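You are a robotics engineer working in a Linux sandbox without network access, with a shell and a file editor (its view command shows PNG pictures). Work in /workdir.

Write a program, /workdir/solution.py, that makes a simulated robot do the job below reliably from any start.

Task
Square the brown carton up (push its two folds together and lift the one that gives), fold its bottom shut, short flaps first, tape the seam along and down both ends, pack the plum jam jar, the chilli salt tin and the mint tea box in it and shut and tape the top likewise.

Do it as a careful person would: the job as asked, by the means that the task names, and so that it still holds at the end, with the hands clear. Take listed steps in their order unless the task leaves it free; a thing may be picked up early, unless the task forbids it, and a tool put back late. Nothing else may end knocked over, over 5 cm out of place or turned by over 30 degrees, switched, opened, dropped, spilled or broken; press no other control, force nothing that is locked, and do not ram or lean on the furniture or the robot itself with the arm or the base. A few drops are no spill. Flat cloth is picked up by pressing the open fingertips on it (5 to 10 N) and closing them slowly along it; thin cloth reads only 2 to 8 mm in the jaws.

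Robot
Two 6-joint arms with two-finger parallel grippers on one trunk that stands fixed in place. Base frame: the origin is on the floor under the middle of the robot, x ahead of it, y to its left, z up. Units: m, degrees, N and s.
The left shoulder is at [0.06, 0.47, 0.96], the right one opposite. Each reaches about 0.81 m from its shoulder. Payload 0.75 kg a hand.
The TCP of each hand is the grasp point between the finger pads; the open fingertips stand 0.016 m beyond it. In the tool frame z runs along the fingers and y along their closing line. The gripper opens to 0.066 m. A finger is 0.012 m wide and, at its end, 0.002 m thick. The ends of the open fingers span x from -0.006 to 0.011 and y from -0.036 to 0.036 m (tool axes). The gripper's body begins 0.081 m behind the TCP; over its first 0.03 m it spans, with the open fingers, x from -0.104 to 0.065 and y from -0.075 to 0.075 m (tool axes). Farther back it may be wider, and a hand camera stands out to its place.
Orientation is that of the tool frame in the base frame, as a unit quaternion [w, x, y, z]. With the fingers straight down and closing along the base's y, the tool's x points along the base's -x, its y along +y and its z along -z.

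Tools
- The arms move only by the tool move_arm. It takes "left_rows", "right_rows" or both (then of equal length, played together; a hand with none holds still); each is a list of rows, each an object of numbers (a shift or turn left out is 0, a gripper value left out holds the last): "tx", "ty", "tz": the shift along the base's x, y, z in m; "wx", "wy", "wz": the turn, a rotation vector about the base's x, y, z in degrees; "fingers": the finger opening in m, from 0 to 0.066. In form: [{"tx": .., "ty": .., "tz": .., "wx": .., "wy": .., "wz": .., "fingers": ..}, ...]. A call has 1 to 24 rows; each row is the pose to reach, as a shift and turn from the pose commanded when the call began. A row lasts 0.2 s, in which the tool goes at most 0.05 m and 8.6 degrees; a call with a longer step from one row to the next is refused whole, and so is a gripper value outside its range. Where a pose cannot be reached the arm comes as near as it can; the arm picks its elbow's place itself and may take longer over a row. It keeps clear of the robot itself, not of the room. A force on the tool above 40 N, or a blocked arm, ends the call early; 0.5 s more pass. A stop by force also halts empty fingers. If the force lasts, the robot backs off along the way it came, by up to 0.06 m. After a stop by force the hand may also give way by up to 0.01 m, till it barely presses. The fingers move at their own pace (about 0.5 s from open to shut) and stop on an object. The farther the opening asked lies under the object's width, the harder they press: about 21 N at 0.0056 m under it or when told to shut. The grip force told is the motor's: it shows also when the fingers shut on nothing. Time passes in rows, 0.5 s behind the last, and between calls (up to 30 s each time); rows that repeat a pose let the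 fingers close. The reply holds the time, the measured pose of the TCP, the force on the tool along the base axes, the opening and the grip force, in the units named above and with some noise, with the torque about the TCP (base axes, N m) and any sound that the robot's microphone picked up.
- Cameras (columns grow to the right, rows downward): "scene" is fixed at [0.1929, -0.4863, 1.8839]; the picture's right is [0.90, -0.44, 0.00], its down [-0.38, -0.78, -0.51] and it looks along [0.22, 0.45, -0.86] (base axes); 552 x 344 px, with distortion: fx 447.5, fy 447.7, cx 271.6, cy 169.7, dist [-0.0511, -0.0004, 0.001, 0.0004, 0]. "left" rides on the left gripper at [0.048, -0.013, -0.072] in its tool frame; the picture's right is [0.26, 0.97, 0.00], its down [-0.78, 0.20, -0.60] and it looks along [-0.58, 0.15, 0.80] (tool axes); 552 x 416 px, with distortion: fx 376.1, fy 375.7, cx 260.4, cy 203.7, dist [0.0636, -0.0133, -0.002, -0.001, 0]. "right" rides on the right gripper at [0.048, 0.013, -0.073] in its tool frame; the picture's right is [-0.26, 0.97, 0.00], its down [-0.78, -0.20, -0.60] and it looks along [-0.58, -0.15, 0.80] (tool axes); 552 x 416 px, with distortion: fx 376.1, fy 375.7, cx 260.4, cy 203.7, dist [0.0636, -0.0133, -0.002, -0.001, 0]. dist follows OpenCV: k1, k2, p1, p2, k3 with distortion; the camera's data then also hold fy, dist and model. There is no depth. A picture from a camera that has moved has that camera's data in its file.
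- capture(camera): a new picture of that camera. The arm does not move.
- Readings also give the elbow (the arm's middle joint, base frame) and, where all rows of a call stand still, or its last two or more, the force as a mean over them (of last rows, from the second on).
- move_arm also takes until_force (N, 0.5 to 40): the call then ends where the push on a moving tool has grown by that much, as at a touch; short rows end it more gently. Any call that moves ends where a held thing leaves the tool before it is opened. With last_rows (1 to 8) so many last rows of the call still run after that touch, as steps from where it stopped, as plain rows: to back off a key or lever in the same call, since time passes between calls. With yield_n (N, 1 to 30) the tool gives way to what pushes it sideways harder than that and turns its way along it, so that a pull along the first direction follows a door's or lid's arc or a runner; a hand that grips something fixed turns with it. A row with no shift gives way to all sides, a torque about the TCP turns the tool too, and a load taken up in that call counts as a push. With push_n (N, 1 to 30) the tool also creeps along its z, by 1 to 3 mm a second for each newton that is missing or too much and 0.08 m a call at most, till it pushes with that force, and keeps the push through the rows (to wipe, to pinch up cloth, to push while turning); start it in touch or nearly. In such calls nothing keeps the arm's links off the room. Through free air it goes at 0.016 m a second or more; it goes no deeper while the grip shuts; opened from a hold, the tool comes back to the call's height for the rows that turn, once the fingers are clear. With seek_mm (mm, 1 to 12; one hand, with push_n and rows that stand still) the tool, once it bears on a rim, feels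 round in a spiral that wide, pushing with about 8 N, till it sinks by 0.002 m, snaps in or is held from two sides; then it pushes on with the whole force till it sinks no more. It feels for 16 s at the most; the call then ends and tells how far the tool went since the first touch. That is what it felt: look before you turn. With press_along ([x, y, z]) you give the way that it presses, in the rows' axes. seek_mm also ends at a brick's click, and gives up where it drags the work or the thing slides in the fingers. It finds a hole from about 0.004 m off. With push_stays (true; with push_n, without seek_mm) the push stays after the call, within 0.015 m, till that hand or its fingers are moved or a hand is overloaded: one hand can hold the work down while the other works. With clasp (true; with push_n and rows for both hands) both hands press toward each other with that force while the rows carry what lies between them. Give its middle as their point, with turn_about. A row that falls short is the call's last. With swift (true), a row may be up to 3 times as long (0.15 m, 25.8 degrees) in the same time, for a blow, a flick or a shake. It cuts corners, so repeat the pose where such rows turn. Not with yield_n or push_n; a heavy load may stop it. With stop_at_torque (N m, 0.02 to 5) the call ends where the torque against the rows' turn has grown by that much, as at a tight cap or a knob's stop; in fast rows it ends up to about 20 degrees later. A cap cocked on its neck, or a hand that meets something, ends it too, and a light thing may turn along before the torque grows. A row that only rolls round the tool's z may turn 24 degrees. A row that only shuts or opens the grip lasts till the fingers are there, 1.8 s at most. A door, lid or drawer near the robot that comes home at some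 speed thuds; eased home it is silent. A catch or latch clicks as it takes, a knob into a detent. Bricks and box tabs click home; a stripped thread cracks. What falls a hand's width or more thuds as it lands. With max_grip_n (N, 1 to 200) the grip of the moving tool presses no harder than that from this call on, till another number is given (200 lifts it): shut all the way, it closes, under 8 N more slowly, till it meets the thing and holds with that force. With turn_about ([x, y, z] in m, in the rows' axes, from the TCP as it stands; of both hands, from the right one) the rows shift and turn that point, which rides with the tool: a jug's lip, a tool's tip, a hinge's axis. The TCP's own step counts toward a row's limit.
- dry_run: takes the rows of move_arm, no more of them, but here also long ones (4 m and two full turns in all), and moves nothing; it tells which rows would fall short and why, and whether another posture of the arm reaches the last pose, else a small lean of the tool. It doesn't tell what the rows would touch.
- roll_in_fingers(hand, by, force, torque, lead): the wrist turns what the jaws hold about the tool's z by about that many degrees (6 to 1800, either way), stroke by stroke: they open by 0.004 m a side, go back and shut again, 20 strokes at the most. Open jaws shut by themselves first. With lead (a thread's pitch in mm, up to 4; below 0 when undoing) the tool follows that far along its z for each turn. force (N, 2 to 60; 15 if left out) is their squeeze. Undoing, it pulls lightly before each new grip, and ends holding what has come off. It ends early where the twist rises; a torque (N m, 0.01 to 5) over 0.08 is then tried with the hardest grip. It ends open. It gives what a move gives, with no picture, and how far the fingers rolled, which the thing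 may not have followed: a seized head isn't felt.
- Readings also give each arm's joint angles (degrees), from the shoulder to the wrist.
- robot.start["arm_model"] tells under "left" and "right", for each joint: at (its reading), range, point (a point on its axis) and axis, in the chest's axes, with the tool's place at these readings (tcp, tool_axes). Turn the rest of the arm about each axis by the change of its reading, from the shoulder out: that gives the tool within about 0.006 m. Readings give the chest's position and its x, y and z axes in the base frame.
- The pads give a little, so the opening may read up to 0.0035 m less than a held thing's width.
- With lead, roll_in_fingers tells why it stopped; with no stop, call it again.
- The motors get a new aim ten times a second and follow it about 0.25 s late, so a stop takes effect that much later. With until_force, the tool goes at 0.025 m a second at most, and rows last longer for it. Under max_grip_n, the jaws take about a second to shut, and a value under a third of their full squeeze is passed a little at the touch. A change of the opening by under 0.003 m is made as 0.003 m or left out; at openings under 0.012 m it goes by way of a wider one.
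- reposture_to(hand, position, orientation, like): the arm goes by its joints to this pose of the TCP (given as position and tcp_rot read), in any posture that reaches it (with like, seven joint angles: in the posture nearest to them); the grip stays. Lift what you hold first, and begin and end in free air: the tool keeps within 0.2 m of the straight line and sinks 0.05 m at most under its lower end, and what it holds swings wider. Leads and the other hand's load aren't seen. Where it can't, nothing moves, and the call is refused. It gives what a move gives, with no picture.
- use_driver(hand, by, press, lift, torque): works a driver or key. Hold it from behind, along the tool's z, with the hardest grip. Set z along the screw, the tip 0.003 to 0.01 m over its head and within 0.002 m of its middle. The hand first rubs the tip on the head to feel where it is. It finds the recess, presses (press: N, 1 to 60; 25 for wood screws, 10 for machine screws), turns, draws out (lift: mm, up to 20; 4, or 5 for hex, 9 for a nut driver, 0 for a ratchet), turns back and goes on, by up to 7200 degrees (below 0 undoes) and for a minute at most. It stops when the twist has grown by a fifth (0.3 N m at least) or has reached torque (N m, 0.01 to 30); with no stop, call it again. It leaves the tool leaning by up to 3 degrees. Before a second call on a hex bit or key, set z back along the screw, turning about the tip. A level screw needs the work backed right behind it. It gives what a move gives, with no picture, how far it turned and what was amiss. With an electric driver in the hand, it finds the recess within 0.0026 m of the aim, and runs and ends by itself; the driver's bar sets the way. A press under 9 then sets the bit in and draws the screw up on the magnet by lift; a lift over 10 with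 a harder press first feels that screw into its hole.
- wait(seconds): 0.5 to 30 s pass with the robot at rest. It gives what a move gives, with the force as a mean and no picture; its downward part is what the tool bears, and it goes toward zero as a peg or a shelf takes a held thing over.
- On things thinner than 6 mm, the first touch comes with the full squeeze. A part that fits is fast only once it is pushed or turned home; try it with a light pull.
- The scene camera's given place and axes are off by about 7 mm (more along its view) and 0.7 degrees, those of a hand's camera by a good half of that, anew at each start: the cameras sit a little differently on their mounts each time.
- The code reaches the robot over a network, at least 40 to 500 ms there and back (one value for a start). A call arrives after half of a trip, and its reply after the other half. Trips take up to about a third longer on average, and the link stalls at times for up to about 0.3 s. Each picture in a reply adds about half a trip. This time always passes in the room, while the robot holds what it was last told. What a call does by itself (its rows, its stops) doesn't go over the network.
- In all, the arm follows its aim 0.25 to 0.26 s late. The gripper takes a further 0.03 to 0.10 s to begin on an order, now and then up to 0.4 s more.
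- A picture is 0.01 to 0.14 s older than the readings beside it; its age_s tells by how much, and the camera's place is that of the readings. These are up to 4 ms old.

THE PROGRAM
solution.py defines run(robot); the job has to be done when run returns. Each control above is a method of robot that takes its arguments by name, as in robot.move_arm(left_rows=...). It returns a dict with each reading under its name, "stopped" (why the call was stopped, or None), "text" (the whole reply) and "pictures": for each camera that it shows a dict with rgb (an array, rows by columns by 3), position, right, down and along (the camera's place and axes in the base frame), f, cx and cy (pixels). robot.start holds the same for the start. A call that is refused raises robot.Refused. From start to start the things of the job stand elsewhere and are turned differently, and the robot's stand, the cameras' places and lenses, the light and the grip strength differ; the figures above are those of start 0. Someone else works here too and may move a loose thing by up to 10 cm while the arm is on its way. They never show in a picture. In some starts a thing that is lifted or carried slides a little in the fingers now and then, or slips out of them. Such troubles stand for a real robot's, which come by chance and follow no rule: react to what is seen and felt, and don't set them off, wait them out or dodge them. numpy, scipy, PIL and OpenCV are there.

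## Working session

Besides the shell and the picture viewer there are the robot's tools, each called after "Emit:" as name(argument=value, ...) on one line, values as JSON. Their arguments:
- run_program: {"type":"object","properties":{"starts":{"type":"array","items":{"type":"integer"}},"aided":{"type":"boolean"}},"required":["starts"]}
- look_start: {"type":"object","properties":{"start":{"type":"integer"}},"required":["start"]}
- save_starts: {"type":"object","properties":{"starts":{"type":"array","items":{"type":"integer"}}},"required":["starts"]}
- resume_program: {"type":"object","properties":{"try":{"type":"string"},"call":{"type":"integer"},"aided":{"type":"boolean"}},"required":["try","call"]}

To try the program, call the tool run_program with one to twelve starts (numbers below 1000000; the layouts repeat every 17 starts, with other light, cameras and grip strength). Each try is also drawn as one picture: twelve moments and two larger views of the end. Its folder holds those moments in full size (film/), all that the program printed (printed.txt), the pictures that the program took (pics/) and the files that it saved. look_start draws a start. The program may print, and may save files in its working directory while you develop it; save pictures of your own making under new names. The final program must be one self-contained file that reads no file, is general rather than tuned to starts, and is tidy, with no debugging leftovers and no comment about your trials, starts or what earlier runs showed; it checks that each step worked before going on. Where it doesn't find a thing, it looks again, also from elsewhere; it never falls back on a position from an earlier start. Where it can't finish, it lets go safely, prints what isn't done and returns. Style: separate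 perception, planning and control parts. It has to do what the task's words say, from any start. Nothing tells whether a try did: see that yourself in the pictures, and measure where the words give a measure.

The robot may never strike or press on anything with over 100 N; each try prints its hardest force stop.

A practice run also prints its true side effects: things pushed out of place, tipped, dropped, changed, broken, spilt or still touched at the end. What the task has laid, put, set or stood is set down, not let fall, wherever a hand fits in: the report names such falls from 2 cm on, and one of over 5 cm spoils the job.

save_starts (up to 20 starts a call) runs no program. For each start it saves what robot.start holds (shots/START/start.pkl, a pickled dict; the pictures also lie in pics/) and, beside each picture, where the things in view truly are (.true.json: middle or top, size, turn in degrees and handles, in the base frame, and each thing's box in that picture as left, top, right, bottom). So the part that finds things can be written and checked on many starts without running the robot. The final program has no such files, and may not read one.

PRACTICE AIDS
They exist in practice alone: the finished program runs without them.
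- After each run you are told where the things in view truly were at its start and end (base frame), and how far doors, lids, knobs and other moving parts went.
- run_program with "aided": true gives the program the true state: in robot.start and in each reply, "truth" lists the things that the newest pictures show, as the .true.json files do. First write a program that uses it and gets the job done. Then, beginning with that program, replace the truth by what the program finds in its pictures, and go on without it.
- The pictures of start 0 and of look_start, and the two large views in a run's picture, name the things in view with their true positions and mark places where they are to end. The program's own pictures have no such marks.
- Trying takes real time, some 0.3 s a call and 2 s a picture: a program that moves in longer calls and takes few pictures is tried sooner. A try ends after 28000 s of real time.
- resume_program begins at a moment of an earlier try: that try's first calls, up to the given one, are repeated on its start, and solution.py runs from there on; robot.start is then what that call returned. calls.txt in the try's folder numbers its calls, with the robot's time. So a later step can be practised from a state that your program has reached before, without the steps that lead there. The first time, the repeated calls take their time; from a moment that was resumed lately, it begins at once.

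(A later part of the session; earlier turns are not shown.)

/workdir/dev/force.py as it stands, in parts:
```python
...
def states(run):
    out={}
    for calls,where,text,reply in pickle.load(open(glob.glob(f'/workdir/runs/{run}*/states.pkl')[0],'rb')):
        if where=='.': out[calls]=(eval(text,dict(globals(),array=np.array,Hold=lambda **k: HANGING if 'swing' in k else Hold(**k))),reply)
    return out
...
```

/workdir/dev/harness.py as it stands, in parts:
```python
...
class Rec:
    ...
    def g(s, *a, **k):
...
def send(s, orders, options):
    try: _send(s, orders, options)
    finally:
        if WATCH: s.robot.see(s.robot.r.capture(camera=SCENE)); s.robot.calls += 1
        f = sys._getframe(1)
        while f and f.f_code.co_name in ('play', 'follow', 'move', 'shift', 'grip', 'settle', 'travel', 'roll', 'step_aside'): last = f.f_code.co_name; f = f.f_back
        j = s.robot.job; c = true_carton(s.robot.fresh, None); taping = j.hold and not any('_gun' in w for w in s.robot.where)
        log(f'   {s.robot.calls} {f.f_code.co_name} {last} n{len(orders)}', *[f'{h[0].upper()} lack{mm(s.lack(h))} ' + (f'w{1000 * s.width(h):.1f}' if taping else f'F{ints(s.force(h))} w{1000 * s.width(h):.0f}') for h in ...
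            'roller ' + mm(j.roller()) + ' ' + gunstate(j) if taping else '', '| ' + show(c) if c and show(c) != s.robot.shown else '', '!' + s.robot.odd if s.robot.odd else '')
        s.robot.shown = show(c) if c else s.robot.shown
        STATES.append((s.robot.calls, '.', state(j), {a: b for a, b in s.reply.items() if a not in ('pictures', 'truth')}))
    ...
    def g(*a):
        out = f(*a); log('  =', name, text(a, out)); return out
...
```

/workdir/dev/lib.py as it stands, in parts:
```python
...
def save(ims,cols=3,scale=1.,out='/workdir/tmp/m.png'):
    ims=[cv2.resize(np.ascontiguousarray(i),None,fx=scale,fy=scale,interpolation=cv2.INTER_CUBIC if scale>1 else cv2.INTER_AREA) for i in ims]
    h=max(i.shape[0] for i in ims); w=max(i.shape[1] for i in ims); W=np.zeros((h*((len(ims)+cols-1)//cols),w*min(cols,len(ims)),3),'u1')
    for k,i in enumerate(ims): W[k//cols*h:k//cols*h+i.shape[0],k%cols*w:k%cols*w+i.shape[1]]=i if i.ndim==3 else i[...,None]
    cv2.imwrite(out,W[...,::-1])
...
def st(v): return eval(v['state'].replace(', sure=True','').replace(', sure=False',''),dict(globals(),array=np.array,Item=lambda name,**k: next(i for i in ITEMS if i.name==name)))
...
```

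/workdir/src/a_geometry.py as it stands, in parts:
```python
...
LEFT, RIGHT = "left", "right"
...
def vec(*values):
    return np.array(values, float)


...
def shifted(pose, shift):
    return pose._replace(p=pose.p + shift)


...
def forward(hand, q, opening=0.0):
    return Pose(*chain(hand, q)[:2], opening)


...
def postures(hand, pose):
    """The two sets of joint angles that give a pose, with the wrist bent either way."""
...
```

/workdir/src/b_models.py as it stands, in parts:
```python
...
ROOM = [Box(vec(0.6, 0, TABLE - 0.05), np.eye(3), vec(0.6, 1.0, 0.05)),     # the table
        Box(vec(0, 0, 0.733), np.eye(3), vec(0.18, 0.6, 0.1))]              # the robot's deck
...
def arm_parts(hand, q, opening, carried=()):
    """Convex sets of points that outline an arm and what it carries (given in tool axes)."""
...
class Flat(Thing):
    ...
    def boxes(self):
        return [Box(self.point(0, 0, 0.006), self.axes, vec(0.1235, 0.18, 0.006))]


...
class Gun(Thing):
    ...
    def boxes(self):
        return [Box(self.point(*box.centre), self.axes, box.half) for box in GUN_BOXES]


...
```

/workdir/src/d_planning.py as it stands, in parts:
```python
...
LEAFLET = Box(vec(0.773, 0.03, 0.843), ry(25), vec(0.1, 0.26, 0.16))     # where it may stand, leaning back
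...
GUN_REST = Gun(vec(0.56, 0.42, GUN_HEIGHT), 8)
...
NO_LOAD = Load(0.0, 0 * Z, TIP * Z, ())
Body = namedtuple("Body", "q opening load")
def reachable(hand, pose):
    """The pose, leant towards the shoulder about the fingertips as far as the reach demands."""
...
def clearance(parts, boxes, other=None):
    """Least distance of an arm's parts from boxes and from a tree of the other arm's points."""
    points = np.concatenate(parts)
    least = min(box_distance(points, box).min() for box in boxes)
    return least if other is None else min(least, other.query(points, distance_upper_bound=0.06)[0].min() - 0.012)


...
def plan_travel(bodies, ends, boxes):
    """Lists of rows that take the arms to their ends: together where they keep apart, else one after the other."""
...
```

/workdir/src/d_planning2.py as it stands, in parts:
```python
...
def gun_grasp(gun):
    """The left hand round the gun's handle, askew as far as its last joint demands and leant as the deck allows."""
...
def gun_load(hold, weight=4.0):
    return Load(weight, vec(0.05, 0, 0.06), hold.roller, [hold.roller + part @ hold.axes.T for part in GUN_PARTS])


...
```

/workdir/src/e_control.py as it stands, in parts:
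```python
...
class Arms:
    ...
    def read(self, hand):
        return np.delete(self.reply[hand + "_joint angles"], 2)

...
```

View /workdir/runs/078_start8/film.png

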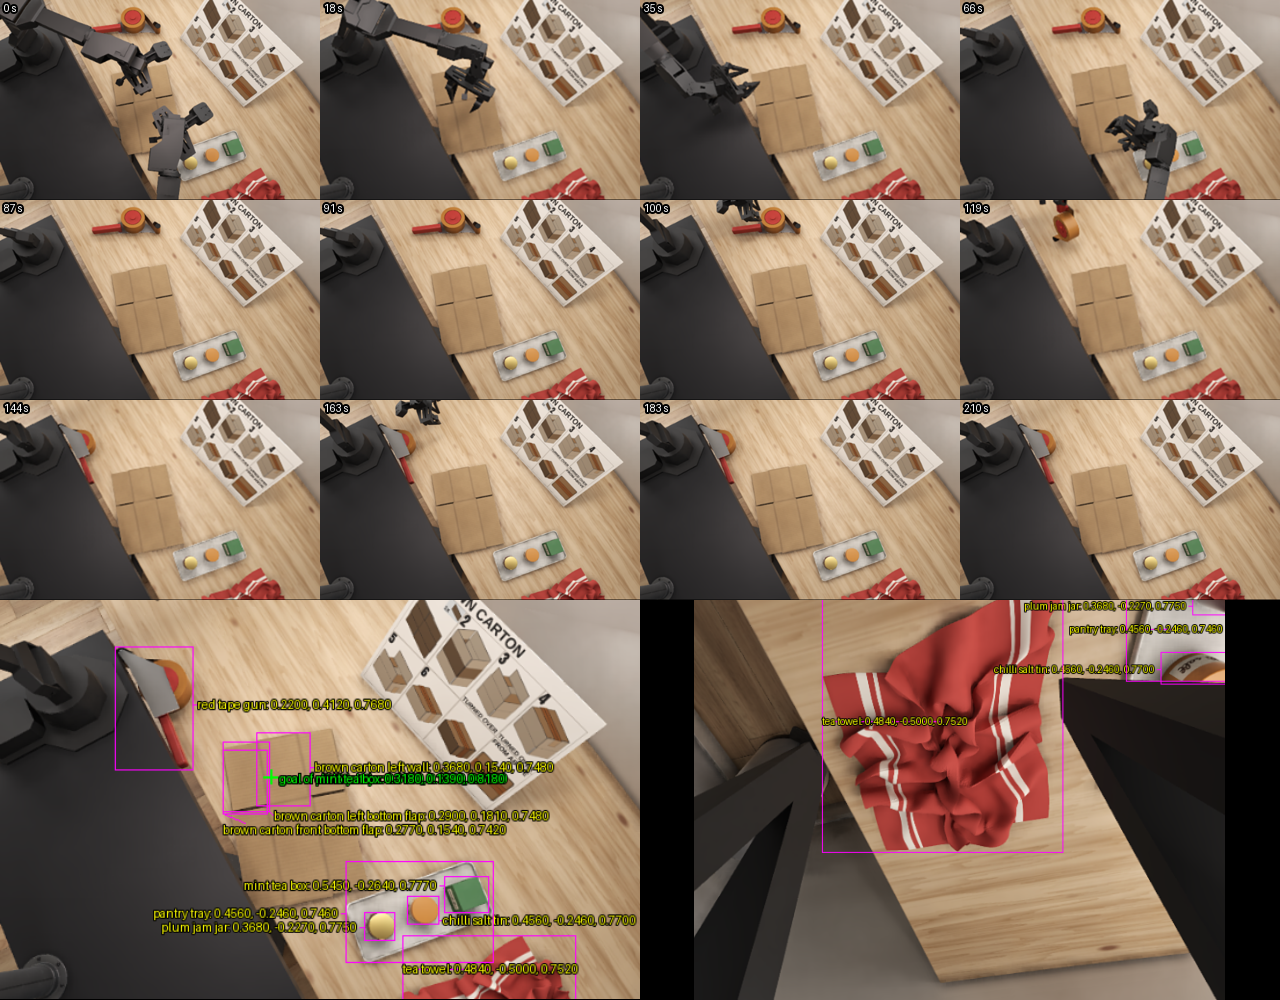

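```bash
cd /workdir && cat > tmp/t5.py <<'E'
exec(open('dev/lib.py').read())
S=pickle.load(open('runs/078_start8/states.pkl','rb'))
for c,w,text,reply in S:
    if c in (58,59,60) and w=='.':
        d,arms,E=st(dict(state=text)); print(c,reply['left_joint angles'],reply['left_position'],arms[LEFT].goal)
c,w,text,reply=[x for x in S if x[0]==58][-1]
d,arms,E=st(dict(state=text))
place=GUN_REST
end = gun_grasp(place)._replace(opening=0.0)
tgt=shifted(end, place.axes @ vec(0.02, 0, 0.16))
q=postures(LEFT,reachable(LEFT,tgt))[0]
load=gun_load(d['hold'])
rows=plan_travel({LEFT:Body(arms[LEFT].goal,0,load),RIGHT:Body(arms[RIGHT].goal,0,NO_LOAD)},{LEFT:q},ROOM+[LEAFLET]+d['cartons'][0].boxes())[0]
for i,r in enumerate(rows):
    q=r[LEFT][0]; P=arm_parts(LEFT,q,0,load.parts); g=np.concatenate(P[7:10]); f=forward(LEFT,q)
    own=cKDTree(np.concatenate(P[10:])).query(g)[0].min()
    rad=np.hypot(g[:,0]-.06,g[:,1]-.47).min()
    if i%2==0: print(i,np.round(q),f.p,'roller',f.p+f.R@d['hold'].roller,'room %.3f own %.3f rad %.3f'%(clearance([g],ROOM),own,rad))
E
python tmp/t5.py; cat src/c_perception2.py | sed -n 1,75p
```

```text
58 [-1.9, -10.1, 0.0, 129.3, 15.2, 44.7, 152.1] [0.3867, 0.444, 0.9322] [ -0.414 -10.026 129.266  11.14   42.722 150.467]
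59 [3.5, -15.5, 0.0, 124.1, 5.6, 54.2, 18.6] [0.3792, 0.4346, 0.979] [  4.663 -15.124 124.208   1.687  52.499  16.981]
60 [8.3, -16.7, 0.0, 125.1, -1.9, 53.3, -112.8] [0.3758, 0.4296, 0.9804] [   9.546  -16.387  125.075   -6.166   51.681 -114.07 ]
0 [ -0. -12. 126.  10.  48. 152.] [0.392 0.446 0.957] roller [0.543 0.35  0.856] room 0.086 own 0.094 rad 0.249
2 [ -0. -14. 123.   9.  53. 145.] [0.391 0.446 0.981] roller [0.531 0.335 0.878] room 0.108 own 0.094 rad 0.251
4 [  0. -14. 123.   8.  53. 130.] [0.391 0.445 0.981] roller [0.501 0.311 0.87 ] room 0.099 own 0.094 rad 0.260
6 [  1. -14. 123.   7.  53. 115.] [0.39  0.444 0.98 ] roller [0.467 0.297 0.859] room 0.087 own 0.094 rad 0.274
8 [  2. -15. 123.   6.  53. 100.] [0.389 0.443 0.98 ] roller [0.43  0.293 0.845] room 0.075 own 0.094 rad 0.285
10 [  2. -15. 124.   6.  53.  85.] [0.388 0.442 0.979] roller [0.394 0.299 0.831] room 0.062 own 0.094 rad 0.295
12 [  3. -15. 124.   5.  53.  70.] [0.387 0.441 0.979] roller [0.361 0.316 0.818] room 0.050 own 0.095 rad 0.304
14 [  3. -15. 124.   4.  53.  55.] [0.386 0.44  0.978] roller [0.334 0.342 0.806] room 0.039 own 0.098 rad 0.276
16 [  4. -15. 124.   3.  53.  40.] [0.386 0.439 0.978] roller [0.315 0.375 0.796] room 0.032 own 0.101 rad 0.247
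18 [  5. -15. 124.   2.  53.  25.] [0.385 0.438 0.978] roller [0.305 0.412 0.79 ] room 0.027 own 0.105 rad 0.221
20 [  5. -15. 124.   1.  52.  10.] [0.384 0.437 0.978] roller [0.305 0.45  0.788] room 0.027 own 0.107 rad 0.214
22 [  6. -15. 124.   0.  52.  -5.] [0.383 0.436 0.977] roller [0.315 0.487 0.79 ] room 0.029 own 0.108 rad 0.220
24 [  6. -15. 125.  -1.  52. -20.] [0.383 0.436 0.977] roller [0.335 0.52  0.796] room 0.032 own 0.105 rad 0.225
26 [  7. -16. 125.  -1.  52. -36.] [0.382 0.435 0.977] roller [0.362 0.545 0.805] room 0.038 own 0.101 rad 0.221
28 [  8. -16. 125.  -2.  52. -51.] [0.382 0.434 0.977] roller [0.394 0.562 0.816] room 0.047 own 0.098 rad 0.234
30 [  8. -16. 125.  -3.  52. -66.] [0.381 0.433 0.977] roller [0.429 0.568 0.829] room 0.057 own 0.095 rad 0.244
32 [  9. -16. 125.  -4.  52. -81.] [0.38  0.432 0.976] roller [0.464 0.564 0.843] room 0.069 own 0.093 rad 0.257
34 [  9. -16. 125.  -5.  52. -96.] [0.38  0.431 0.976] roller [0.497 0.549 0.855] room 0.080 own 0.093 rad 0.273
36 [  10.  -16.  125.   -6.   52. -111.] [0.379 0.43  0.976] roller [0.524 0.525 0.865] room 0.090 own 0.094 rad 0.268
38 [  10.  -16.  126.   -7.   52. -126.] [0.379 0.43  0.976] roller [0.545 0.494 0.873] room 0.098 own 0.094 rad 0.253
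40 [  11.  -16.  126.   -8.   52. -141.] [0.379 0.429 0.976] roller [0.556 0.458 0.877] room 0.104 own 0.094 rad 0.242
42 [  12.  -16.  126.   -8.   52. -156.] [0.378 0.428 0.977] roller [0.558 0.42  0.876] room 0.106 own 0.093 rad 0.236
44 [  12.  -12.  132.  -10.   41. -154.] [0.378 0.428 0.927] roller [0.558 0.42  0.826] room 0.056 own 0.096 rad 0.236


def gun_edges():
    """Rims of the roll, its core and the roller, and the edges of the handle."""
    rim = GUN_ROLL + 0.024 * Z
    segments = (circle_segments(rim, 0.0535, STEP, 20) + circle_segments(rim, 0.0363, DARK_LINE, 20)
                + circle_segments(0.024 * Z, 0.0125, STEP, 6))
    segments += [((-0.288, y, z), (-0.172, y, z), STEP) for y in (0.023, 0.044) for z in (0.0155, -0.0155)]
    segments += [((x, 0.026, 0.014), (x, 0.041, 0.014), STEP) for x in (-0.294, -0.167)]
    return line_edges(segments, BOLD)


GUN_EDGES = gun_edges()
GUN_RED = (0.74, -0.11)
GUN_RED_SPOTS = np.array([vec(x, 0.0335, 0.015) for x in np.linspace(-0.28, -0.18, 6)]
                         + [GUN_ROLL + rz(turn) @ vec(0.024, 0, 0.024) for turn in range(0, 360, 60)])


def gun_shape(gun):
    handle = gun.boxes()[1]
    return placed(GUN_EDGES, gun.centre, gun.axes), [handle._replace(half=handle.half - 0.002)]


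def top_shape(thing):
    """Rim of the top of a thing to pack."""
    half = thing.item.half
    sides = [(rz(turn) @ vec(half, -half, 0), rz(turn) @ vec(half, half, 0), STEP) for turn in range(0, 360, 90)]
    rim = line_edges(sides if thing.item.square else circle_segments(0 * Z, half, STEP), BOLD)
    return placed(rim, thing.centre, thing.axes), ()


def panel_edges(faces, ticks):
    """Sides and end of a panel whose half sizes are one, on some of its faces."""
    def spread(count):
        return (np.arange(count) + 0.5) * 2 / count - 1

    rows = [(vec(side, up, face), Y, STEP, FAINT) for face in faces for side in (-1, 1) for up in spread(6)]
    rows += [(vec(along, 1, face), X, STEP, FAINT) for face in faces for along in spread(ticks)]
    return Edges(*map(np.array, zip(*rows)))


WALL_EDGES, FLAP_EDGES = panel_edges((-1,), 12), panel_edges((-1, 1), 12)


def panel_shape(box, edges):
    return placed(edges._replace(points=edges.points * box.half), box.centre, box.axes)


def carton_edges(boxes):
    parts = [panel_shape(box, WALL_EDGES if index < 4 else FLAP_EDGES) for index, box in enumerate(boxes)]
    return Edges(*map(np.concatenate, zip(*parts)))


SHUT_POINTS = carton_edges(Carton(0 * Z, 0, "upright", upper=SHUT).panels()).points
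BESIDE_TAPE = (np.abs(SHUT_POINTS[:, 0]) > 0.028) | (SHUT_POINTS[:, 2] < 0)


def carton_shape(carton):
    boxes = carton.panels()
    return picked(carton_edges(boxes), BESIDE_TAPE if carton.taped else slice(None)), boxes


def shifts_within(radius, step):
    grid = table_grid((-radius, -radius), (radius, radius), step)
    return grid[np.linalg.norm(grid, axis=1) <= radius + 1e-6]


def best_fit(fits):
    return max(fits, key=lambda fit: fit[1])


def find_near(views, shape, thing, radius, turn):
    """The thing within that many metres and degrees of where it was, and how well the views confirm it."""
    step = float(np.clip(radius / 8, 0.004, 0.008))
    guesses = search(views, shape, thing, shifts_within(radius, step), np.linspace(-turn, turn, 2 * round(turn / 4) + 1),
```

```bash
cd /workdir && cat dev/mk.sh; dev/mk.sh dev "
RESUME=('078_start8',58); WATCH=True
_s2=Arms.send
def send3(s,orders,options):
    for i in range(0,len(orders),4):
        try: _s2(s,orders[i:i+4],options)
        finally:
            g=s.robot.fresh.get('red tape gun'); log('   q6 %.0f'%s.read(LEFT)[5], mm(s.pose(LEFT).p), g and (g['centre'],g['handles'],g['yaw'],g.get('tilt')), g and mm((vec(*g['centre'])-s.pose(LEFT).p)@s.pose(LEFT).R))
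Arms.send=send3
def CODE(j): j.put_gun(GUN_REST)
"
```

```text
#!/bin/bash
# mk.sh final | mk.sh dev [extra python text]
cd /workdir; cat src/[a-f]_*.py > solution.py
if [ "$1" = dev ]; then cat dev/harness.py >> solution.py; echo "$2" >> solution.py; fi
python -c "compile(open('solution.py').read(),'s','exec')"
```

Emit:
resume_program(try="078_start8", call=58, aided=true)

```text
start 8: the program ran to its end; ended at 116 s after 2 calls; force stops 0; side effects: tape gun is still touched; picture: runs/079_start8/film.png
truly, at the start (base frame, m): plum jam jar middle [0.368, -0.227, 0.775], turned -102.0 degrees; brown carton inside top [0.318, 0.139, 0.818], turned -109.0 degrees; chilli salt tin middle [0.456, -0.246, 0.77], turned -102.0 degrees; mint tea box middle [0.545, -0.264, 0.777], turned -102.0 degrees; brown carton left wall middle [0.368, 0.154, 0.748], turned to 2.0 degrees (shut 90.0, open 0.0); brown carton back top flap middle [0.391, -0.045, 0.751], turned to 0.0 degrees (shut 90.0, open 0.0); brown carton back wall middle [0.309, -0.016, 0.751], turned to 178.0 degrees (shut 90.0, open 0.0); brown carton left bottom flap middle [0.29, 0.181, 0.748], turned to 0.0 degrees (shut 90.0, open 0.0); brown carton front bottom flap middle [0.277, 0.154, 0.742], turned to 0.0 degrees (shut 90.0, open 0.0); brown carton left top flap middle [0.446, 0.127, 0.748], turned to 0.0 degrees (shut 90.0, open 0.0); brown carton front top flap middle [0.44, 0.097, 0.742], turned to 0.0 degrees (shut 90.0, open 0.0); brown carton back bottom flap middle [0.228, 0.012, 0.751], turned to 0.0 degrees (shut 90.0, open 0.0); pantry tray middle [0.456, -0.246, 0.746], turned -102.0 degrees; red tape gun middle [0.447, 0.44, 0.769], turned -22.0 degrees
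truly, at the end (base frame, m): plum jam jar middle [0.368, -0.227, 0.775], turned -102.0 degrees; brown carton inside top [0.318, 0.139, 0.818], turned -109.0 degrees; chilli salt tin middle [0.456, -0.246, 0.77], turned -102.0 degrees; mint tea box middle [0.545, -0.264, 0.777], turned -102.0 degrees; red tape gun middle [0.444, 0.431, 0.948], turned -27.0 degrees; brown carton left bottom flap middle [0.29, 0.181, 0.748], turned to 0.0 degrees (shut 90.0, open 0.0); brown carton left wall middle [0.368, 0.154, 0.748], turned to 2.0 degrees (shut 90.0, open 0.0); brown carton front bottom flap middle [0.277, 0.154, 0.742], turned to 0.0 degrees (shut 90.0, open 0.0); brown carton left top flap middle [0.446, 0.127, 0.748], turned to 0.0 degrees (shut 90.0, open 0.0); tea towel middle [0.484, -0.5, 0.752], its own corners [[0.341, -0.361, 0.741], [0.36, -0.604, 0.741], [0.612, -0.627, 0.741], [0.609, -0.395, 0.741]], 48% lying open; brown carton front top flap middle [0.44, 0.097, 0.742], turned to 0.0 degrees (shut 90.0, open 0.0)
truly, parts that move: brown carton left wall turns from 90 (shut) to 0 (open) degrees: 2 at the start, 2 to 2 on the way, 2 at the end; brown carton back top flap turns from 90 (shut) to 0 (open) degrees: 0 at the start, 0 to 0 on the way, 0 at the end; brown carton back wall turns from 90 (shut) to 0 (open) degrees: 178 at the start, 178 to 178 on the way, 178 at the end; brown carton left bottom flap turns from 90 (shut) to 0 (open) degrees: 0 at the start, 0 to 0 on the way, 0 at the end; brown carton front bottom flap turns from 90 (shut) to 0 (open) degrees: 0 at the start, 0 to 0 on the way, 0 at the end; brown carton left top flap turns from 90 (shut) to 0 (open) degrees: 0 at the start, 0 to 0 on the way, 0 at the end; brown carton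 front top flap turns from 90 (shut) to 0 (open) degrees: 0 at the start, 0 to 0 on the way, 0 at the end; brown carton back bottom flap turns from 90 (shut) to 0 (open) degrees: 0 at the start, 0 to 0 on the way, 0 at the end
EXC run/CODE/put_gun/travel/travel/play/send3/send UnboundLocalError("cannot access local variable 'last' where it is not associated with a value")
```

```bash
cd /workdir && sed -i "s/        while f and f.f_code.co_name in ('play', /        last = ''\n        while f and f.f_code.co_name in ('send3', 'play', /" dev/harness.py && dev/mk.sh dev "
RESUME=('078_start8',58); WATCH=True
_s2=Arms.send
def send3(s,orders,options):
    for i in range(0,len(orders),4):
        try: _s2(s,orders[i:i+4],options)
        finally:
            g=s.robot.fresh.get('red tape gun'); log('   q6 %.0f'%s.read(LEFT)[5], mm(s.pose(LEFT).p), g and (g['centre'],g['handles'],g['yaw'],g.get('tilt')), g and mm((vec(*g['centre'])-s.pose(LEFT).p)@s.pose(LEFT).R))
Arms.send=send3
def CODE(j): j.put_gun(GUN_REST)
"
```

```text
(no output)
```

Emit:
resume_program(try="078_start8", call=58, aided=true)

```text
start 8: the program ran to its end; ended at 153 s after 56 calls; force stops 0; side effects: none; picture: runs/080_start8/film.png
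truly, at the start (base frame, m): plum jam jar middle [0.368, -0.227, 0.775], turned -102.0 degrees; brown carton inside top [0.318, 0.139, 0.818], turned -109.0 degrees; chilli salt tin middle [0.456, -0.246, 0.77], turned -102.0 degrees; mint tea box middle [0.545, -0.264, 0.777], turned -102.0 degrees; brown carton left wall middle [0.368, 0.154, 0.748], turned to 2.0 degrees (shut 90.0, open 0.0); brown carton back top flap middle [0.391, -0.045, 0.751], turned to 0.0 degrees (shut 90.0, open 0.0); brown carton back wall middle [0.309, -0.016, 0.751], turned to 178.0 degrees (shut 90.0, open 0.0); brown carton left bottom flap middle [0.29, 0.181, 0.748], turned to 0.0 degrees (shut 90.0, open 0.0); brown carton front bottom flap middle [0.277, 0.154, 0.742], turned to 0.0 degrees (shut 90.0, open 0.0); brown carton left top flap middle [0.446, 0.127, 0.748], turned to 0.0 degrees (shut 90.0, open 0.0); brown carton front top flap middle [0.44, 0.097, 0.742], turned to 0.0 degrees (shut 90.0, open 0.0); brown carton back bottom flap middle [0.228, 0.012, 0.751], turned to 0.0 degrees (shut 90.0, open 0.0); pantry tray middle [0.456, -0.246, 0.746], turned -102.0 degrees; red tape gun middle [0.447, 0.44, 0.769], turned -22.0 degrees
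truly, at the end (base frame, m): brown carton middle [0.358, 0.125, 0.742], turned -109.0 degrees; plum jam jar middle [0.368, -0.227, 0.775], turned -102.0 degrees; brown carton inside top [0.318, 0.139, 0.818], turned -109.0 degrees; chilli salt tin middle [0.456, -0.246, 0.77], turned -102.0 degrees; mint tea box middle [0.545, -0.264, 0.777], turned -102.0 degrees; red tape gun middle [0.411, 0.451, 0.769], turned 8.0 degrees; brown carton left bottom flap middle [0.29, 0.181, 0.748], turned to 0.0 degrees (shut 90.0, open 0.0); brown carton left wall middle [0.368, 0.154, 0.748], turned to 2.0 degrees (shut 90.0, open 0.0); brown carton front bottom flap middle [0.277, 0.154, 0.742], turned to 0.0 degrees (shut 90.0, open 0.0); brown carton left top flap middle [0.446, 0.127, 0.748], turned to 0.0 degrees (shut 90.0, open 0.0); brown carton front top flap middle [0.44, 0.097, 0.742], turned to 0.0 degrees (shut 90.0, open 0.0); tea towel middle [0.484, -0.5, 0.752], its own corners [[0.341, -0.361, 0.741], [0.36, -0.604, 0.741], [0.612, -0.627, 0.741], [0.609, -0.395, 0.741]], 48% lying open
truly, parts that move: brown carton left wall turns from 90 (shut) to 0 (open) degrees: 2 at the start, 2 to 2 on the way, 2 at the end; brown carton back top flap turns from 90 (shut) to 0 (open) degrees: 0 at the start, 0 to 0 on the way, 0 at the end; brown carton back wall turns from 90 (shut) to 0 (open) degrees: 178 at the start, 178 to 178 on the way, 178 at the end; brown carton left bottom flap turns from 90 (shut) to 0 (open) degrees: 0 at the start, 0 to 0 on the way, 0 at the end; brown carton front bottom flap turns from 90 (shut) to 0 (open) degrees: 0 at the start, 0 to 0 on the way, 0 at the end; brown carton left top flap turns from 90 (shut) to 0 (open) degrees: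 0 at the start, 0 to 0 on the way, 0 at the end; brown carton front top flap turns from 90 (shut) to 0 (open) degrees: 0 at the start, 0 to 0 on the way, 0 at the end; brown carton back bottom flap turns from 90 (shut) to 0 (open) degrees: 0 at the start, 0 to 0 on the way, 0 at the end
```

```bash
cd /workdir && cut -c1-200 runs/080_start8/dev.txt | head -50
```

```text
> 58 t=114 put_gun pic 0
   60 put_gun travel n4 L lack[1 -1 2] F[1 -1 -4] w22  | [333 55 740] -19.3 
   q6 147 [390 445 980] ([0.444, 0.431, 0.948], [[0.369, 0.451, 1.003]], -27.0, 36) [40 -13 48]
   62 put_gun travel n4 L lack[-0 -0 0] F[3 0 -4] w22   
   q6 117 [389 442 980] ([0.432, 0.405, 0.947], [[0.371, 0.451, 1.004]], -49.0, 44) [43 -11 49]
   64 put_gun travel n4 L lack[0 -0 1] F[2 -0 -5] w22   
   q6 86 [387 441 979] ([0.41, 0.39, 0.94], [[0.375, 0.45, 1.005]], -72.0, 55) [46 -13 48]
   66 put_gun travel n4 L lack[0 -1 0] F[2 -1 -4] w22   
   q6 56 [386 439 978] ([0.384, 0.389, 0.93], [[0.377, 0.447, 1.006]], -97.0, 65) [48 -14 49]
   68 put_gun travel n4 L lack[1 -1 0] F[3 -1 -3] w22   
   q6 26 [384 438 978] ([0.362, 0.402, 0.921], [[0.378, 0.441, 1.007]], -134.0, 73) [48 -17 49]
   70 put_gun travel n1 L lack[-0 -1 -1] F[2 0 -4] w22   
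   q6 18 [384 437 978] ([0.358, 0.407, 0.919], [[0.378, 0.438, 1.007]], -148.0, 74) [49 -17 49]
   72 put_gun travel n4 L lack[-1 -0 -0] F[4 -1 -4] w22   
   q6 -12 [383 435 977] ([0.35, 0.431, 0.915], [[0.377, 0.432, 1.006]], 145.0, 74) [48 -19 48]
   74 put_gun travel n4 L lack[-2 -0 -1] F[3 -1 -3] w22   
   q6 -42 [383 434 978] ([0.356, 0.455, 0.917], [[0.374, 0.426, 1.005]], 98.0, 69) [46 -22 49]
   76 put_gun travel n4 L lack[-1 -0 -1] F[3 0 -4] w22   
   q6 -72 [382 432 977] ([0.372, 0.473, 0.923], [[0.369, 0.422, 1.003]], 69.0, 60) [43 -22 48]
   78 put_gun travel n4 L lack[-2 -0 0] F[3 0 -4] w22   
   q6 -103 [381 431 976] ([0.396, 0.478, 0.932], [[0.363, 0.421, 1.001]], 46.0, 48) [41 -21 48]
   80 put_gun travel n4 L lack[-2 0 -1] F[3 -0 -4] w22   
   q6 -133 [381 429 977] ([0.418, 0.467, 0.941], [[0.359, 0.422, 1.001]], 24.0, 39) [39 -19 48]
   82 put_gun travel n1 L lack[-1 -0 -0] F[4 0 -5] w22   
   q6 -140 [379 429 977] ([0.422, 0.463, 0.943], [[0.357, 0.423, 1.0]], 19.0, 37) [40 -18 48]
   84 put_gun travel n4 L lack[1 -0 1] F[0 1 -2] w22   
   q6 -153 [377 428 925] ([0.428, 0.452, 0.893], [[0.355, 0.425, 0.948]], 8.0, 36) [40 -16 49]
   86 put_gun move n2 L lack[-4 2 -0] F[-1 0 0] w22   
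   q6 -150 [382 426 877] ([0.433, 0.45, 0.846], [[0.359, 0.423, 0.898]], 7.0, 34) [40 -17 48]
   88 put_gun settle n1 L lack[1 -1 -0] F[3 -0 -4] w22   
   q6 -149 [378 429 877] ([0.428, 0.454, 0.846], [[0.354, 0.426, 0.899]], 8.0, 34) [40 -17 47]
   90 put_gun settle n1 L lack[1 -1 1] F[3 -0 -4] w22   
   q6 -149 [377 429 876] ([0.428, 0.454, 0.846], [[0.354, 0.426, 0.898]], 8.0, 34) [41 -17 46]
   92 put_gun settle n1 L lack[1 1 1] F[-3 1 -1] w22   
   q6 -150 [378 427 875] ([0.429, 0.451, 0.845], [[0.355, 0.424, 0.898]], 7.0, 34) [41 -17 47]
   94 put_gun move n4 L lack[-3 -0 -2] F[-1 0 1] w22   
   q6 -145 [375 427 848] ([0.43, 0.451, 0.827], [[0.347, 0.423, 0.866]], 7.0, 25) [47 -16 40]
   96 put_gun move n4 L lack[-1 1 -1] F[0 0 1] w22   
   q6 -136 [368 425 817] ([0.423, 0.45, 0.806], [[0.336, 0.421, 0.83]], 8.0, 15) [51 -17 31]
   98 put_gun move n4 L lack[0 1 -0] F[0 0 0] w22   
   q6 -123 [362 424 794] ([0.418, 0.45, 0.79], [[0.328, 0.42, 0.803]], 8.0, 8) [54 -18 24]
   100 put_gun move n4 L lack[0 -0 -2] F[0 -0 -0] w22   
   q6 -95 [359 425 774] ([0.414, 0.451, 0.775], [[0.324, 0.421, 0.78]], 8.0, 3) [55 -17 19]
   102 put_gun move n1 L lack[0 -1 -0] F[0 -0 -2] w22   
   q6 -84 [358 426 767] ([0.413, 0.452, 0.77], [[0.322, 0.422, 0.77]], 8.0, 0) [56 -18 17]
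   104 put_gun move n1 L lack[1 -1 1] F[-0 0 -1] w22   
   q6 -84 [357 426 766] ([0.411, 0.452, 0.769], [[0.321, 0.422, 0.77]], 8.0, 0) [55 -18 16]
   106 put_gun grip n1 L lack[1 -0 1] F[-1 0 1] w50   
   q6 -83 [357 425 766] ([0.411, 0.451, 0.769], [[0.321, 0.422, 0.769]], 8.0, 0) [54 -18 16]
   108 put_gun shift n4 L lack[-1 -1 -1] F[1 -0 -2] w50   
```

```bash
cd /workdir && dev/mk.sh dev "
RESUME=('078_start8',58); WATCH=True
def CODE(j):
    a=j.arms; q0=a.arm[LEFT].goal.copy()
    end = gun_grasp(GUN_REST)._replace(opening=0.0)
    a.wait(3)
    for k in range(4):
        for t in (shifted(end, GUN_REST.axes @ vec(0.02, 0, 0.16)), q0):
            j.travel({LEFT:t}); s=a
            g=s.robot.fresh.get('red tape gun'); log('   q6 %.0f'%s.read(LEFT)[5], mm(s.pose(LEFT).p), g and (g['centre'],g['handles'],g['yaw'],g.get('tilt')), g and mm((vec(*g['centre'])-s.pose(LEFT).p)@s.pose(LEFT).R))
"
```

```text
(no output)
```

Emit:
resume_program(try="078_start8", call=58, aided=true)

```text
start 8: the program ran to its end; ended at 123 s after 3 calls; force stops 0; side effects: tape gun is still touched; picture: runs/081_start8/film.png
truly, at the start (base frame, m): plum jam jar middle [0.368, -0.227, 0.775], turned -102.0 degrees; brown carton inside top [0.318, 0.139, 0.818], turned -109.0 degrees; chilli salt tin middle [0.456, -0.246, 0.77], turned -102.0 degrees; mint tea box middle [0.545, -0.264, 0.777], turned -102.0 degrees; brown carton left wall middle [0.368, 0.154, 0.748], turned to 2.0 degrees (shut 90.0, open 0.0); brown carton back top flap middle [0.391, -0.045, 0.751], turned to 0.0 degrees (shut 90.0, open 0.0); brown carton back wall middle [0.309, -0.016, 0.751], turned to 178.0 degrees (shut 90.0, open 0.0); brown carton left bottom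 flap middle [0.29, 0.181, 0.748], turned to 0.0 degrees (shut 90.0, open 0.0); brown carton front bottom flap middle [0.277, 0.154, 0.742], turned to 0.0 degrees (shut 90.0, open 0.0); brown carton left top flap middle [0.446, 0.127, 0.748], turned to 0.0 degrees (shut 90.0, open 0.0); brown carton front top flap middle [0.44, 0.097, 0.742], turned to 0.0 degrees (shut 90.0, open 0.0); brown carton back bottom flap middle [0.228, 0.012, 0.751], turned to 0.0 degrees (shut 90.0, open 0.0); pantry tray middle [0.456, -0.246, 0.746], turned -102.0 degrees; red tape gun middle [0.447, 0.44, 0.769], turned -22.0 degrees
truly, at the end (base frame, m): brown carton middle [0.358, 0.125, 0.742], turned -109.0 degrees; plum jam jar middle [0.368, -0.227, 0.775], turned -102.0 degrees; brown carton inside top [0.318, 0.139, 0.818], turned -109.0 degrees; chilli salt tin middle [0.456, -0.246, 0.77], turned -102.0 degrees; mint tea box middle [0.545, -0.264, 0.777], turned -102.0 degrees; red tape gun middle [0.358, 0.407, 0.92], turned -147.0 degrees; brown carton left bottom flap middle [0.29, 0.181, 0.748], turned to 0.0 degrees (shut 90.0, open 0.0); brown carton left wall middle [0.368, 0.154, 0.748], turned to 2.0 degrees (shut 90.0, open 0.0); brown carton front bottom flap middle [0.277, 0.154, 0.742], turned to 0.0 degrees (shut 90.0, open 0.0); brown carton left top flap middle [0.446, 0.127, 0.748], turned to 0.0 degrees (shut 90.0, open 0.0); brown carton front top flap middle [0.44, 0.097, 0.742], turned to 0.0 degrees (shut 90.0, open 0.0); tea towel middle [0.484, -0.5, 0.752], its own corners [[0.341, -0.361, 0.741], [0.36, -0.604, 0.741], [0.612, -0.627, 0.741], [0.609, -0.395, 0.741]], 48% lying open
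truly, parts that move: brown carton left wall turns from 90 (shut) to 0 (open) degrees: 2 at the start, 2 to 2 on the way, 2 at the end; brown carton back top flap turns from 90 (shut) to 0 (open) degrees: 0 at the start, 0 to 0 on the way, 0 at the end; brown carton back wall turns from 90 (shut) to 0 (open) degrees: 178 at the start, 178 to 178 on the way, 178 at the end; brown carton left bottom flap turns from 90 (shut) to 0 (open) degrees: 0 at the start, 0 to 0 on the way, 0 at the end; brown carton front bottom flap turns from 90 (shut) to 0 (open) degrees: 0 at the start, 0 to 0 on the way, 0 at the end; brown carton left top flap turns from 90 (shut) to 0 (open) degrees: 0 at the start, 0 to 0 on the way, 0 at the end; brown carton front top flap turns from 90 (shut) to 0 (open) degrees: 0 at the start, 0 to 0 on the way, 0 at the end; brown carton back bottom flap turns from 90 (shut) to 0 (open) degrees: 0 at the start, 0 to 0 on the way, 0 at the end
EXC run/CODE/travel/travel/play/send/roller AttributeError("'Flat' object has no attribute 'on_top'")
```

```bash
cd /workdir && cut -c1-200 runs/081_start8/dev.txt | head -50
```

```text
Traceback (most recent call last):
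  File "solution.py", line 2336, in run
    restore(j, text.replace(', sure=True', '').replace(', sure=False', ''), reply); r.calls = calls; CODE(j)
                                                                                                     ~~~~^^^
  File "solution.py", line 2354, in CODE
    j.travel({LEFT:t}); s=a
    ~~~~~~~~^^^^^^^^^^
  File "solution.py", line 1530, in travel
    self.arms.travel(targets, self.obstacles(but))
    ~~~~~~~~~~~~~~~~^^^^^^^^^^^^^^^^^^^^^^^^^^^^^^
  File "solution.py", line 1490, in travel
    self.play(rows)
    ~~~~~~~~~^^^^^^
  File "solution.py", line 1420, in play
    self.send(orders[first:first + 21], options)
    ~~~~~~~~~^^^^^^^^^^^^^^^^^^^^^^^^^^^^^^^^^^^
  File "solution.py", line 2292, in send
    'roller ' + mm(j.roller()) + ' ' + gunstate(j) if taping else '', '| ' + show(c) if c and show(c) != s.robot.shown else '', '!' + s.robot.odd if s.robot.odd else '')
                   ~~~~~~~~^^
  File "solution.py", line 1897, in roller
    return (hand.p + hand.R @ self.hold.roller - self.carton.on_top(0, 0)) @ self.carton.axes
                                                 ^^^^^^^^^^^^^^^^^^
AttributeError: 'Flat' object has no attribute 'on_top'
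```

```bash
cd /workdir && sed -i "s/taping = j.hold and not any/taping = j.hold and isinstance(j.carton, Carton) and not any/" dev/harness.py && dev/mk.sh dev "
RESUME=('078_start8',58); WATCH=True
def CODE(j):
    a=j.arms; q0=a.arm[LEFT].goal.copy()
    end = gun_grasp(GUN_REST)._replace(opening=0.0)
    a.wait(3)
    for k in range(4):
        for t in (shifted(end, GUN_REST.axes @ vec(0.02, 0, 0.16)), q0):
            j.travel({LEFT:t}); s=a
            g=s.robot.fresh.get('red tape gun'); log('   q6 %.0f'%s.read(LEFT)[5], mm(s.pose(LEFT).p), g and (g['centre'],g['handles'],g['yaw'],g.get('tilt')), g and mm((vec(*g['centre'])-s.pose(LEFT).p)@s.pose(LEFT).R))
"
```

```text
(no output)
```

Emit:
resume_program(try="078_start8", call=58, aided=true)

```text
start 8: the program ran to its end; ended at 169 s after 27 calls; force stops 0; side effects: none; picture: runs/082_start8/film.png
truly, at the start (base frame, m): plum jam jar middle [0.368, -0.227, 0.775], turned -102.0 degrees; brown carton inside top [0.318, 0.139, 0.818], turned -109.0 degrees; chilli salt tin middle [0.456, -0.246, 0.77], turned -102.0 degrees; mint tea box middle [0.545, -0.264, 0.777], turned -102.0 degrees; brown carton left wall middle [0.368, 0.154, 0.748], turned to 2.0 degrees (shut 90.0, open 0.0); brown carton back top flap middle [0.391, -0.045, 0.751], turned to 0.0 degrees (shut 90.0, open 0.0); brown carton back wall middle [0.309, -0.016, 0.751], turned to 178.0 degrees (shut 90.0, open 0.0); brown carton left bottom flap middle [0.29, 0.181, 0.748], turned to 0.0 degrees (shut 90.0, open 0.0); brown carton front bottom flap middle [0.277, 0.154, 0.742], turned to 0.0 degrees (shut 90.0, open 0.0); brown carton left top flap middle [0.446, 0.127, 0.748], turned to 0.0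 degrees (shut 90.0, open 0.0); brown carton front top flap middle [0.44, 0.097, 0.742], turned to 0.0 degrees (shut 90.0, open 0.0); brown carton back bottom flap middle [0.228, 0.012, 0.751], turned to 0.0 degrees (shut 90.0, open 0.0); pantry tray middle [0.456, -0.246, 0.746], turned -102.0 degrees; red tape gun middle [0.447, 0.44, 0.769], turned -22.0 degrees
truly, at the end (base frame, m): brown carton middle [0.358, 0.125, 0.742], turned -109.0 degrees; plum jam jar middle [0.368, -0.227, 0.775], turned -102.0 degrees; brown carton inside top [0.318, 0.139, 0.818], turned -109.0 degrees; chilli salt tin middle [0.456, -0.246, 0.77], turned -102.0 degrees; mint tea box middle [0.545, -0.264, 0.777], turned -102.0 degrees; red tape gun middle [0.396, 0.564, 0.769], turned -117.0 degrees; brown carton left bottom flap middle [0.29, 0.181, 0.748], turned to 0.0 degrees (shut 90.0, open 0.0); brown carton left wall middle [0.368, 0.154, 0.748], turned to 2.0 degrees (shut 90.0, open 0.0); brown carton front bottom flap middle [0.277, 0.154, 0.742], turned to 0.0 degrees (shut 90.0, open 0.0); brown carton left top flap middle [0.446, 0.127, 0.748], turned to 0.0 degrees (shut 90.0, open 0.0); tea towel middle [0.484, -0.5, 0.752], its own corners [[0.341, -0.361, 0.741], [0.36, -0.604, 0.741], [0.612, -0.627, 0.741], [0.609, -0.395, 0.741]], 48% lying open; brown carton front top flap middle [0.44, 0.097, 0.742], turned to 0.0 degrees (shut 90.0, open 0.0)
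truly, parts that move: brown carton left wall turns from 90 (shut) to 0 (open) degrees: 2 at the start, 2 to 2 on the way, 2 at the end; brown carton back top flap turns from 90 (shut) to 0 (open) degrees: 0 at the start, 0 to 0 on the way, 0 at the end; brown carton back wall turns from 90 (shut) to 0 (open) degrees: 178 at the start, 178 to 178 on the way, 178 at the end; brown carton left bottom flap turns from 90 (shut) to 0 (open) degrees: 0 at the start, 0 to 0 on the way, 0 at the end; brown carton front bottom flap turns from 90 (shut) to 0 (open) degrees: 0 at the start, 0 to 0 on the way, 0 at the end; brown carton left top flap turns from 90 (shut) to 0 (open) degrees: 0 at the start, 0 to 0 on the way, 0 at the end; brown carton front top flap turns from 90 (shut) to 0 (open) degrees: 0 at the start, 0 to 0 on the way, 0 at the end; brown carton back bottom flap turns from 90 (shut) to 0 (open) degrees: 0 at the start, 0 to 0 on the way, 0 at the end
EXC run/CODE/travel/travel/play/send/send Trouble('a move was cut short: stopped in row 14 (left hand): the held thing left the tool; the commanded pose is now the measured one')
```

```bash
cd /workdir && cut -c1-200 runs/082_start8/dev.txt | head -50
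```

```text
   61 CODE travel n21 L lack[-0 -0 -1] F[3 1 -5] w22  | [333 55 740] -19.3 
   63 CODE travel n21 L lack[-1 0 -0] F[4 -0 -5] w22   
   65 CODE travel n4 L lack[-0 1 -0] F[0 0 -2] w22   
   q6 -153 [379 427 927] ([0.429, 0.451, 0.895], [[0.357, 0.424, 0.95]], 8.0, 36) [40 -17 48]
   67 CODE travel n21 L lack[0 0 3] F[-3 0 -5] w22   
   69 CODE travel n21 L lack[1 1 3] F[-2 -1 -4] w22   
   71 CODE travel n4 L lack[0 -1 1] F[0 -1 -3] w22   
   q6 151 [391 445 931] ([0.447, 0.437, 0.898], [[0.37, 0.45, 0.953]], -22.0, 36) [41 -14 49]
   73 CODE travel n21 L lack[-0 -0 0] F[3 1 -4] w22   
   75 CODE travel n21 L lack[-1 -0 -0] F[2 0 -4] w22   
   77 CODE travel n4 L lack[0 -0 2] F[-0 0 -3] w22   
   q6 -153 [378 428 925] ([0.428, 0.452, 0.893], [[0.356, 0.424, 0.948]], 8.0, 36) [39 -16 48]
   79 CODE travel n21 L lack[-0 0 3] F[-1 -0 -4] w22   
   81 CODE travel n21 L lack[1 0 3] F[-2 -1 -5] w22   
   83 CODE travel n4 L lack[2 -1 1] F[0 0 -4] w22   
   q6 152 [390 445 931] ([0.445, 0.438, 0.899], [[0.369, 0.45, 0.954]], -22.0, 36) [40 -15 48]
   85 CODE travel n21 L lack[0 0 0] F[2 0 1] w0   !stopped in row 14 (left hand): the held thing left the tool; the commanded pose is now the measured one
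Trouble('a move was cut short: stopped in row 14 (left hand): the held thing left the tool; the commanded pose is now the measured one')
```

```bash
cd /workdir && sed -n 75,150p src/c_perception2.py; ls runs/082_start8/film; cat > tmp/t6.py <<'E'
exec(open('dev/lib.py').read())
L=load('078_start8')
print([(i,v['camera']) for i,v in enumerate(L)][21:30])
ims=[L[i]['picture']['rgb'] if L[i]['camera']=='scene' else L[i]['picture']['rgb'][::-1,::-1] for i in (22,28)]
ims.append(cv2.resize(L[27]['picture']['rgb'][0:208,20:296],None,fx=2,fy=2,interpolation=cv2.INTER_CUBIC))
ims.append(cv2.imread(sorted(glob.glob('runs/082_start8/film/*'))[-1])[...,::-1])
save(ims,2)
print(L[27]['T'].get('red tape gun'))
E
python tmp/t6.py
```

```text
    guesses = search(views, shape, thing, shifts_within(radius, step), np.linspace(-turn, turn, 2 * round(turn / 4) + 1),
                     step, 2 if radius < 0.05 else 5)
    return best_fit(fit_pose(views, shape, guess, (12, 8, 6, 4)) for guess in guesses)


def likeness(views, tint, spots, places):
    """How well the views show a tint at all of some spots round each of many places, from 0 to 1."""
    total, count = 0, 1e-3
    for view in views:
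        points = places[:, None] + spots
        red, green = np.moveaxis(view.tints(points) - tint, -1, 0)
        seen = view.sees(points.reshape(-1, 3)).reshape(red.shape)
        total += (seen * np.exp(-((red - 0.3 * green) / (0.11 + 0.15 * abs(tint[0]))) ** 2 - (green / 0.4) ** 2)).sum(1)
        count += seen.sum(1)
    return total / np.maximum(count, len(spots) / 2)


def find_gun(views, gun, radius, turn):
    """The tape gun, by its red parts and its edges, within that many metres and degrees of where it was."""
    def redness(gun, shifts):
        return likeness(views, GUN_RED, GUN_RED_SPOTS @ gun.axes.T, gun.centre + shifts) ** 2

    step = float(np.clip(radius / 8, 0.004, 0.008))
    shifts, turns = shifts_within(radius, step), np.arange(-turn, turn + 1, 4.0)
    guesses = search(views, gun_shape, gun, shifts, turns, step, 3,
                     np.array([redness(nudged(gun, (0, 0, angle)), shifts) for angle in turns]))
    fits = [fit_pose(views, gun_shape, guess, (14, 10, 6, 4)) for guess in guesses]
    return best_fit((found, min(share, redness(found, np.zeros((1, 3)))[0] * 2)) for found, share in fits)


def find_standing(views, thing, radius):
    """A thing to pack, by its tint and its rim, within that many metres of where it was."""
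    def alike(places):
        return likeness(views, thing.item.tint, np.array([rz(turn) @ X * 0.018 for turn in range(0, 360, 30)]), places)

    step = 0.004 if radius < 0.15 else 0.006
    shifts = shifts_within(radius, step)
    turns = np.arange(-45, 45, 7.5) if thing.item.square else np.zeros(1)
    guesses = search(views, top_shape, thing, shifts, turns, step, 4, alike(thing.centre + shifts))
    fits = [fit_pose(views, top_shape, guess, (14, 10, 6, 4)) for guess in guesses]
    return best_fit((found, share * alike(found.centre[None])[0] ** 0.3) for found, share in fits)


def bent(carton, values):
    """The carton nudged by three values, sheared by the fourth, and with its upper flaps turned by the rest."""
    shear = carton.shear + values[3]
    rise = HALF_SHORT * (cosd(shear) - cosd(carton.shear)) * (carton.attitude == "lying")
    moved = nudged(carton, values)
    return replace(moved, centre=moved.centre + rise * Z, shear=shear, upper=tuple(carton.upper + values[4:]))


def scan_flaps(views, carton):
    """The carton with each upper flap at the angle, within its play, that the views bear out best."""
    maps = [view.edge_maps(max(1.5, 0.003 * view.scale(carton.centre)), FAINT) for view in views]

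    def score(option):
        boxes = option.panels()
        edges = panel_shape(boxes[4 + wall], FLAP_EDGES)
        seen = [picked(edges, view.sees(edges.points, boxes)) for view in views]
        return sum(edge_scores(*parts, np.zeros((1, 3)))[0] for parts in zip(views, maps, seen) if len(parts[2].points))

    for wall in (INNER, OUTER, FAR, NEAR):
        turns = sorted(np.arange(-carton.play[wall], carton.play[wall] + 1, 4.0), key=abs)
        carton = max((bent(carton, np.eye(8)[4 + wall] * turn) for turn in turns), key=score)
    return carton


def find_carton(views, carton, radius):
    """The carton, flat or squared, within that many metres of where it was, and how well the views confirm it."""
    turn = 8 if radius < 0.05 else 40
    if carton.attitude == "flat":
        return find_near(views, flat_shape, carton, radius, turn)
    carton = scan_flaps(views, find_near(views, carton_shape, carton, radius, turn)[0])
    values, _, counts = fit_edges(views, lambda values: carton_shape(bent(carton, values)),
                                  vec(0.01, 0.01, 4, 4, *np.clip(carton.play, 0.5, 5)), (10, 8, 6, 4))
    return bent(carton, values), counts[:, 0].sum() / max(counts[:, 1].sum(), 100)
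00_113s.png
01_123s.png
02_128s.png
03_129s.png
04_135s.png
05_141s.png
06_147s.png
07_153s.png
08_159s.png
09_164s.png
10_169s.png
11_169s.png
[(21, 'scene'), (22, 'left'), (23, 'scene'), (24, 'scene'), (25, 'left'), (26, 'scene'), (27, 'left'), (28, 'scene'), (29, 'scene')]
{'name': 'red tape gun', 'centre': [0.22, 0.412, 0.768], 'size': [0.307, 0.125, 0.058], 'yaw': 83.0, 'tilt': 177, 'foot_top_z': [0.731, 0.804], 'handles': [[0.192, 0.322, 0.763]]}
```

```bash
cd /workdir && cat > tmp/t6.py <<'E'
exec(open('dev/lib.py').read())
L=load('078_start8')
ims=[L[i]['picture']['rgb'][::-1,::-1] for i in (22,27)]
ims.append(cv2.resize(L[28]['picture']['rgb'][0:208,20:296],None,fx=2,fy=2,interpolation=cv2.INTER_CUBIC))
ims.append(cv2.imread(sorted(glob.glob('runs/082_start8/film/*'))[-1])[...,::-1])
save(ims,2)
E
python tmp/t6.py
```

```text
(no output)
```

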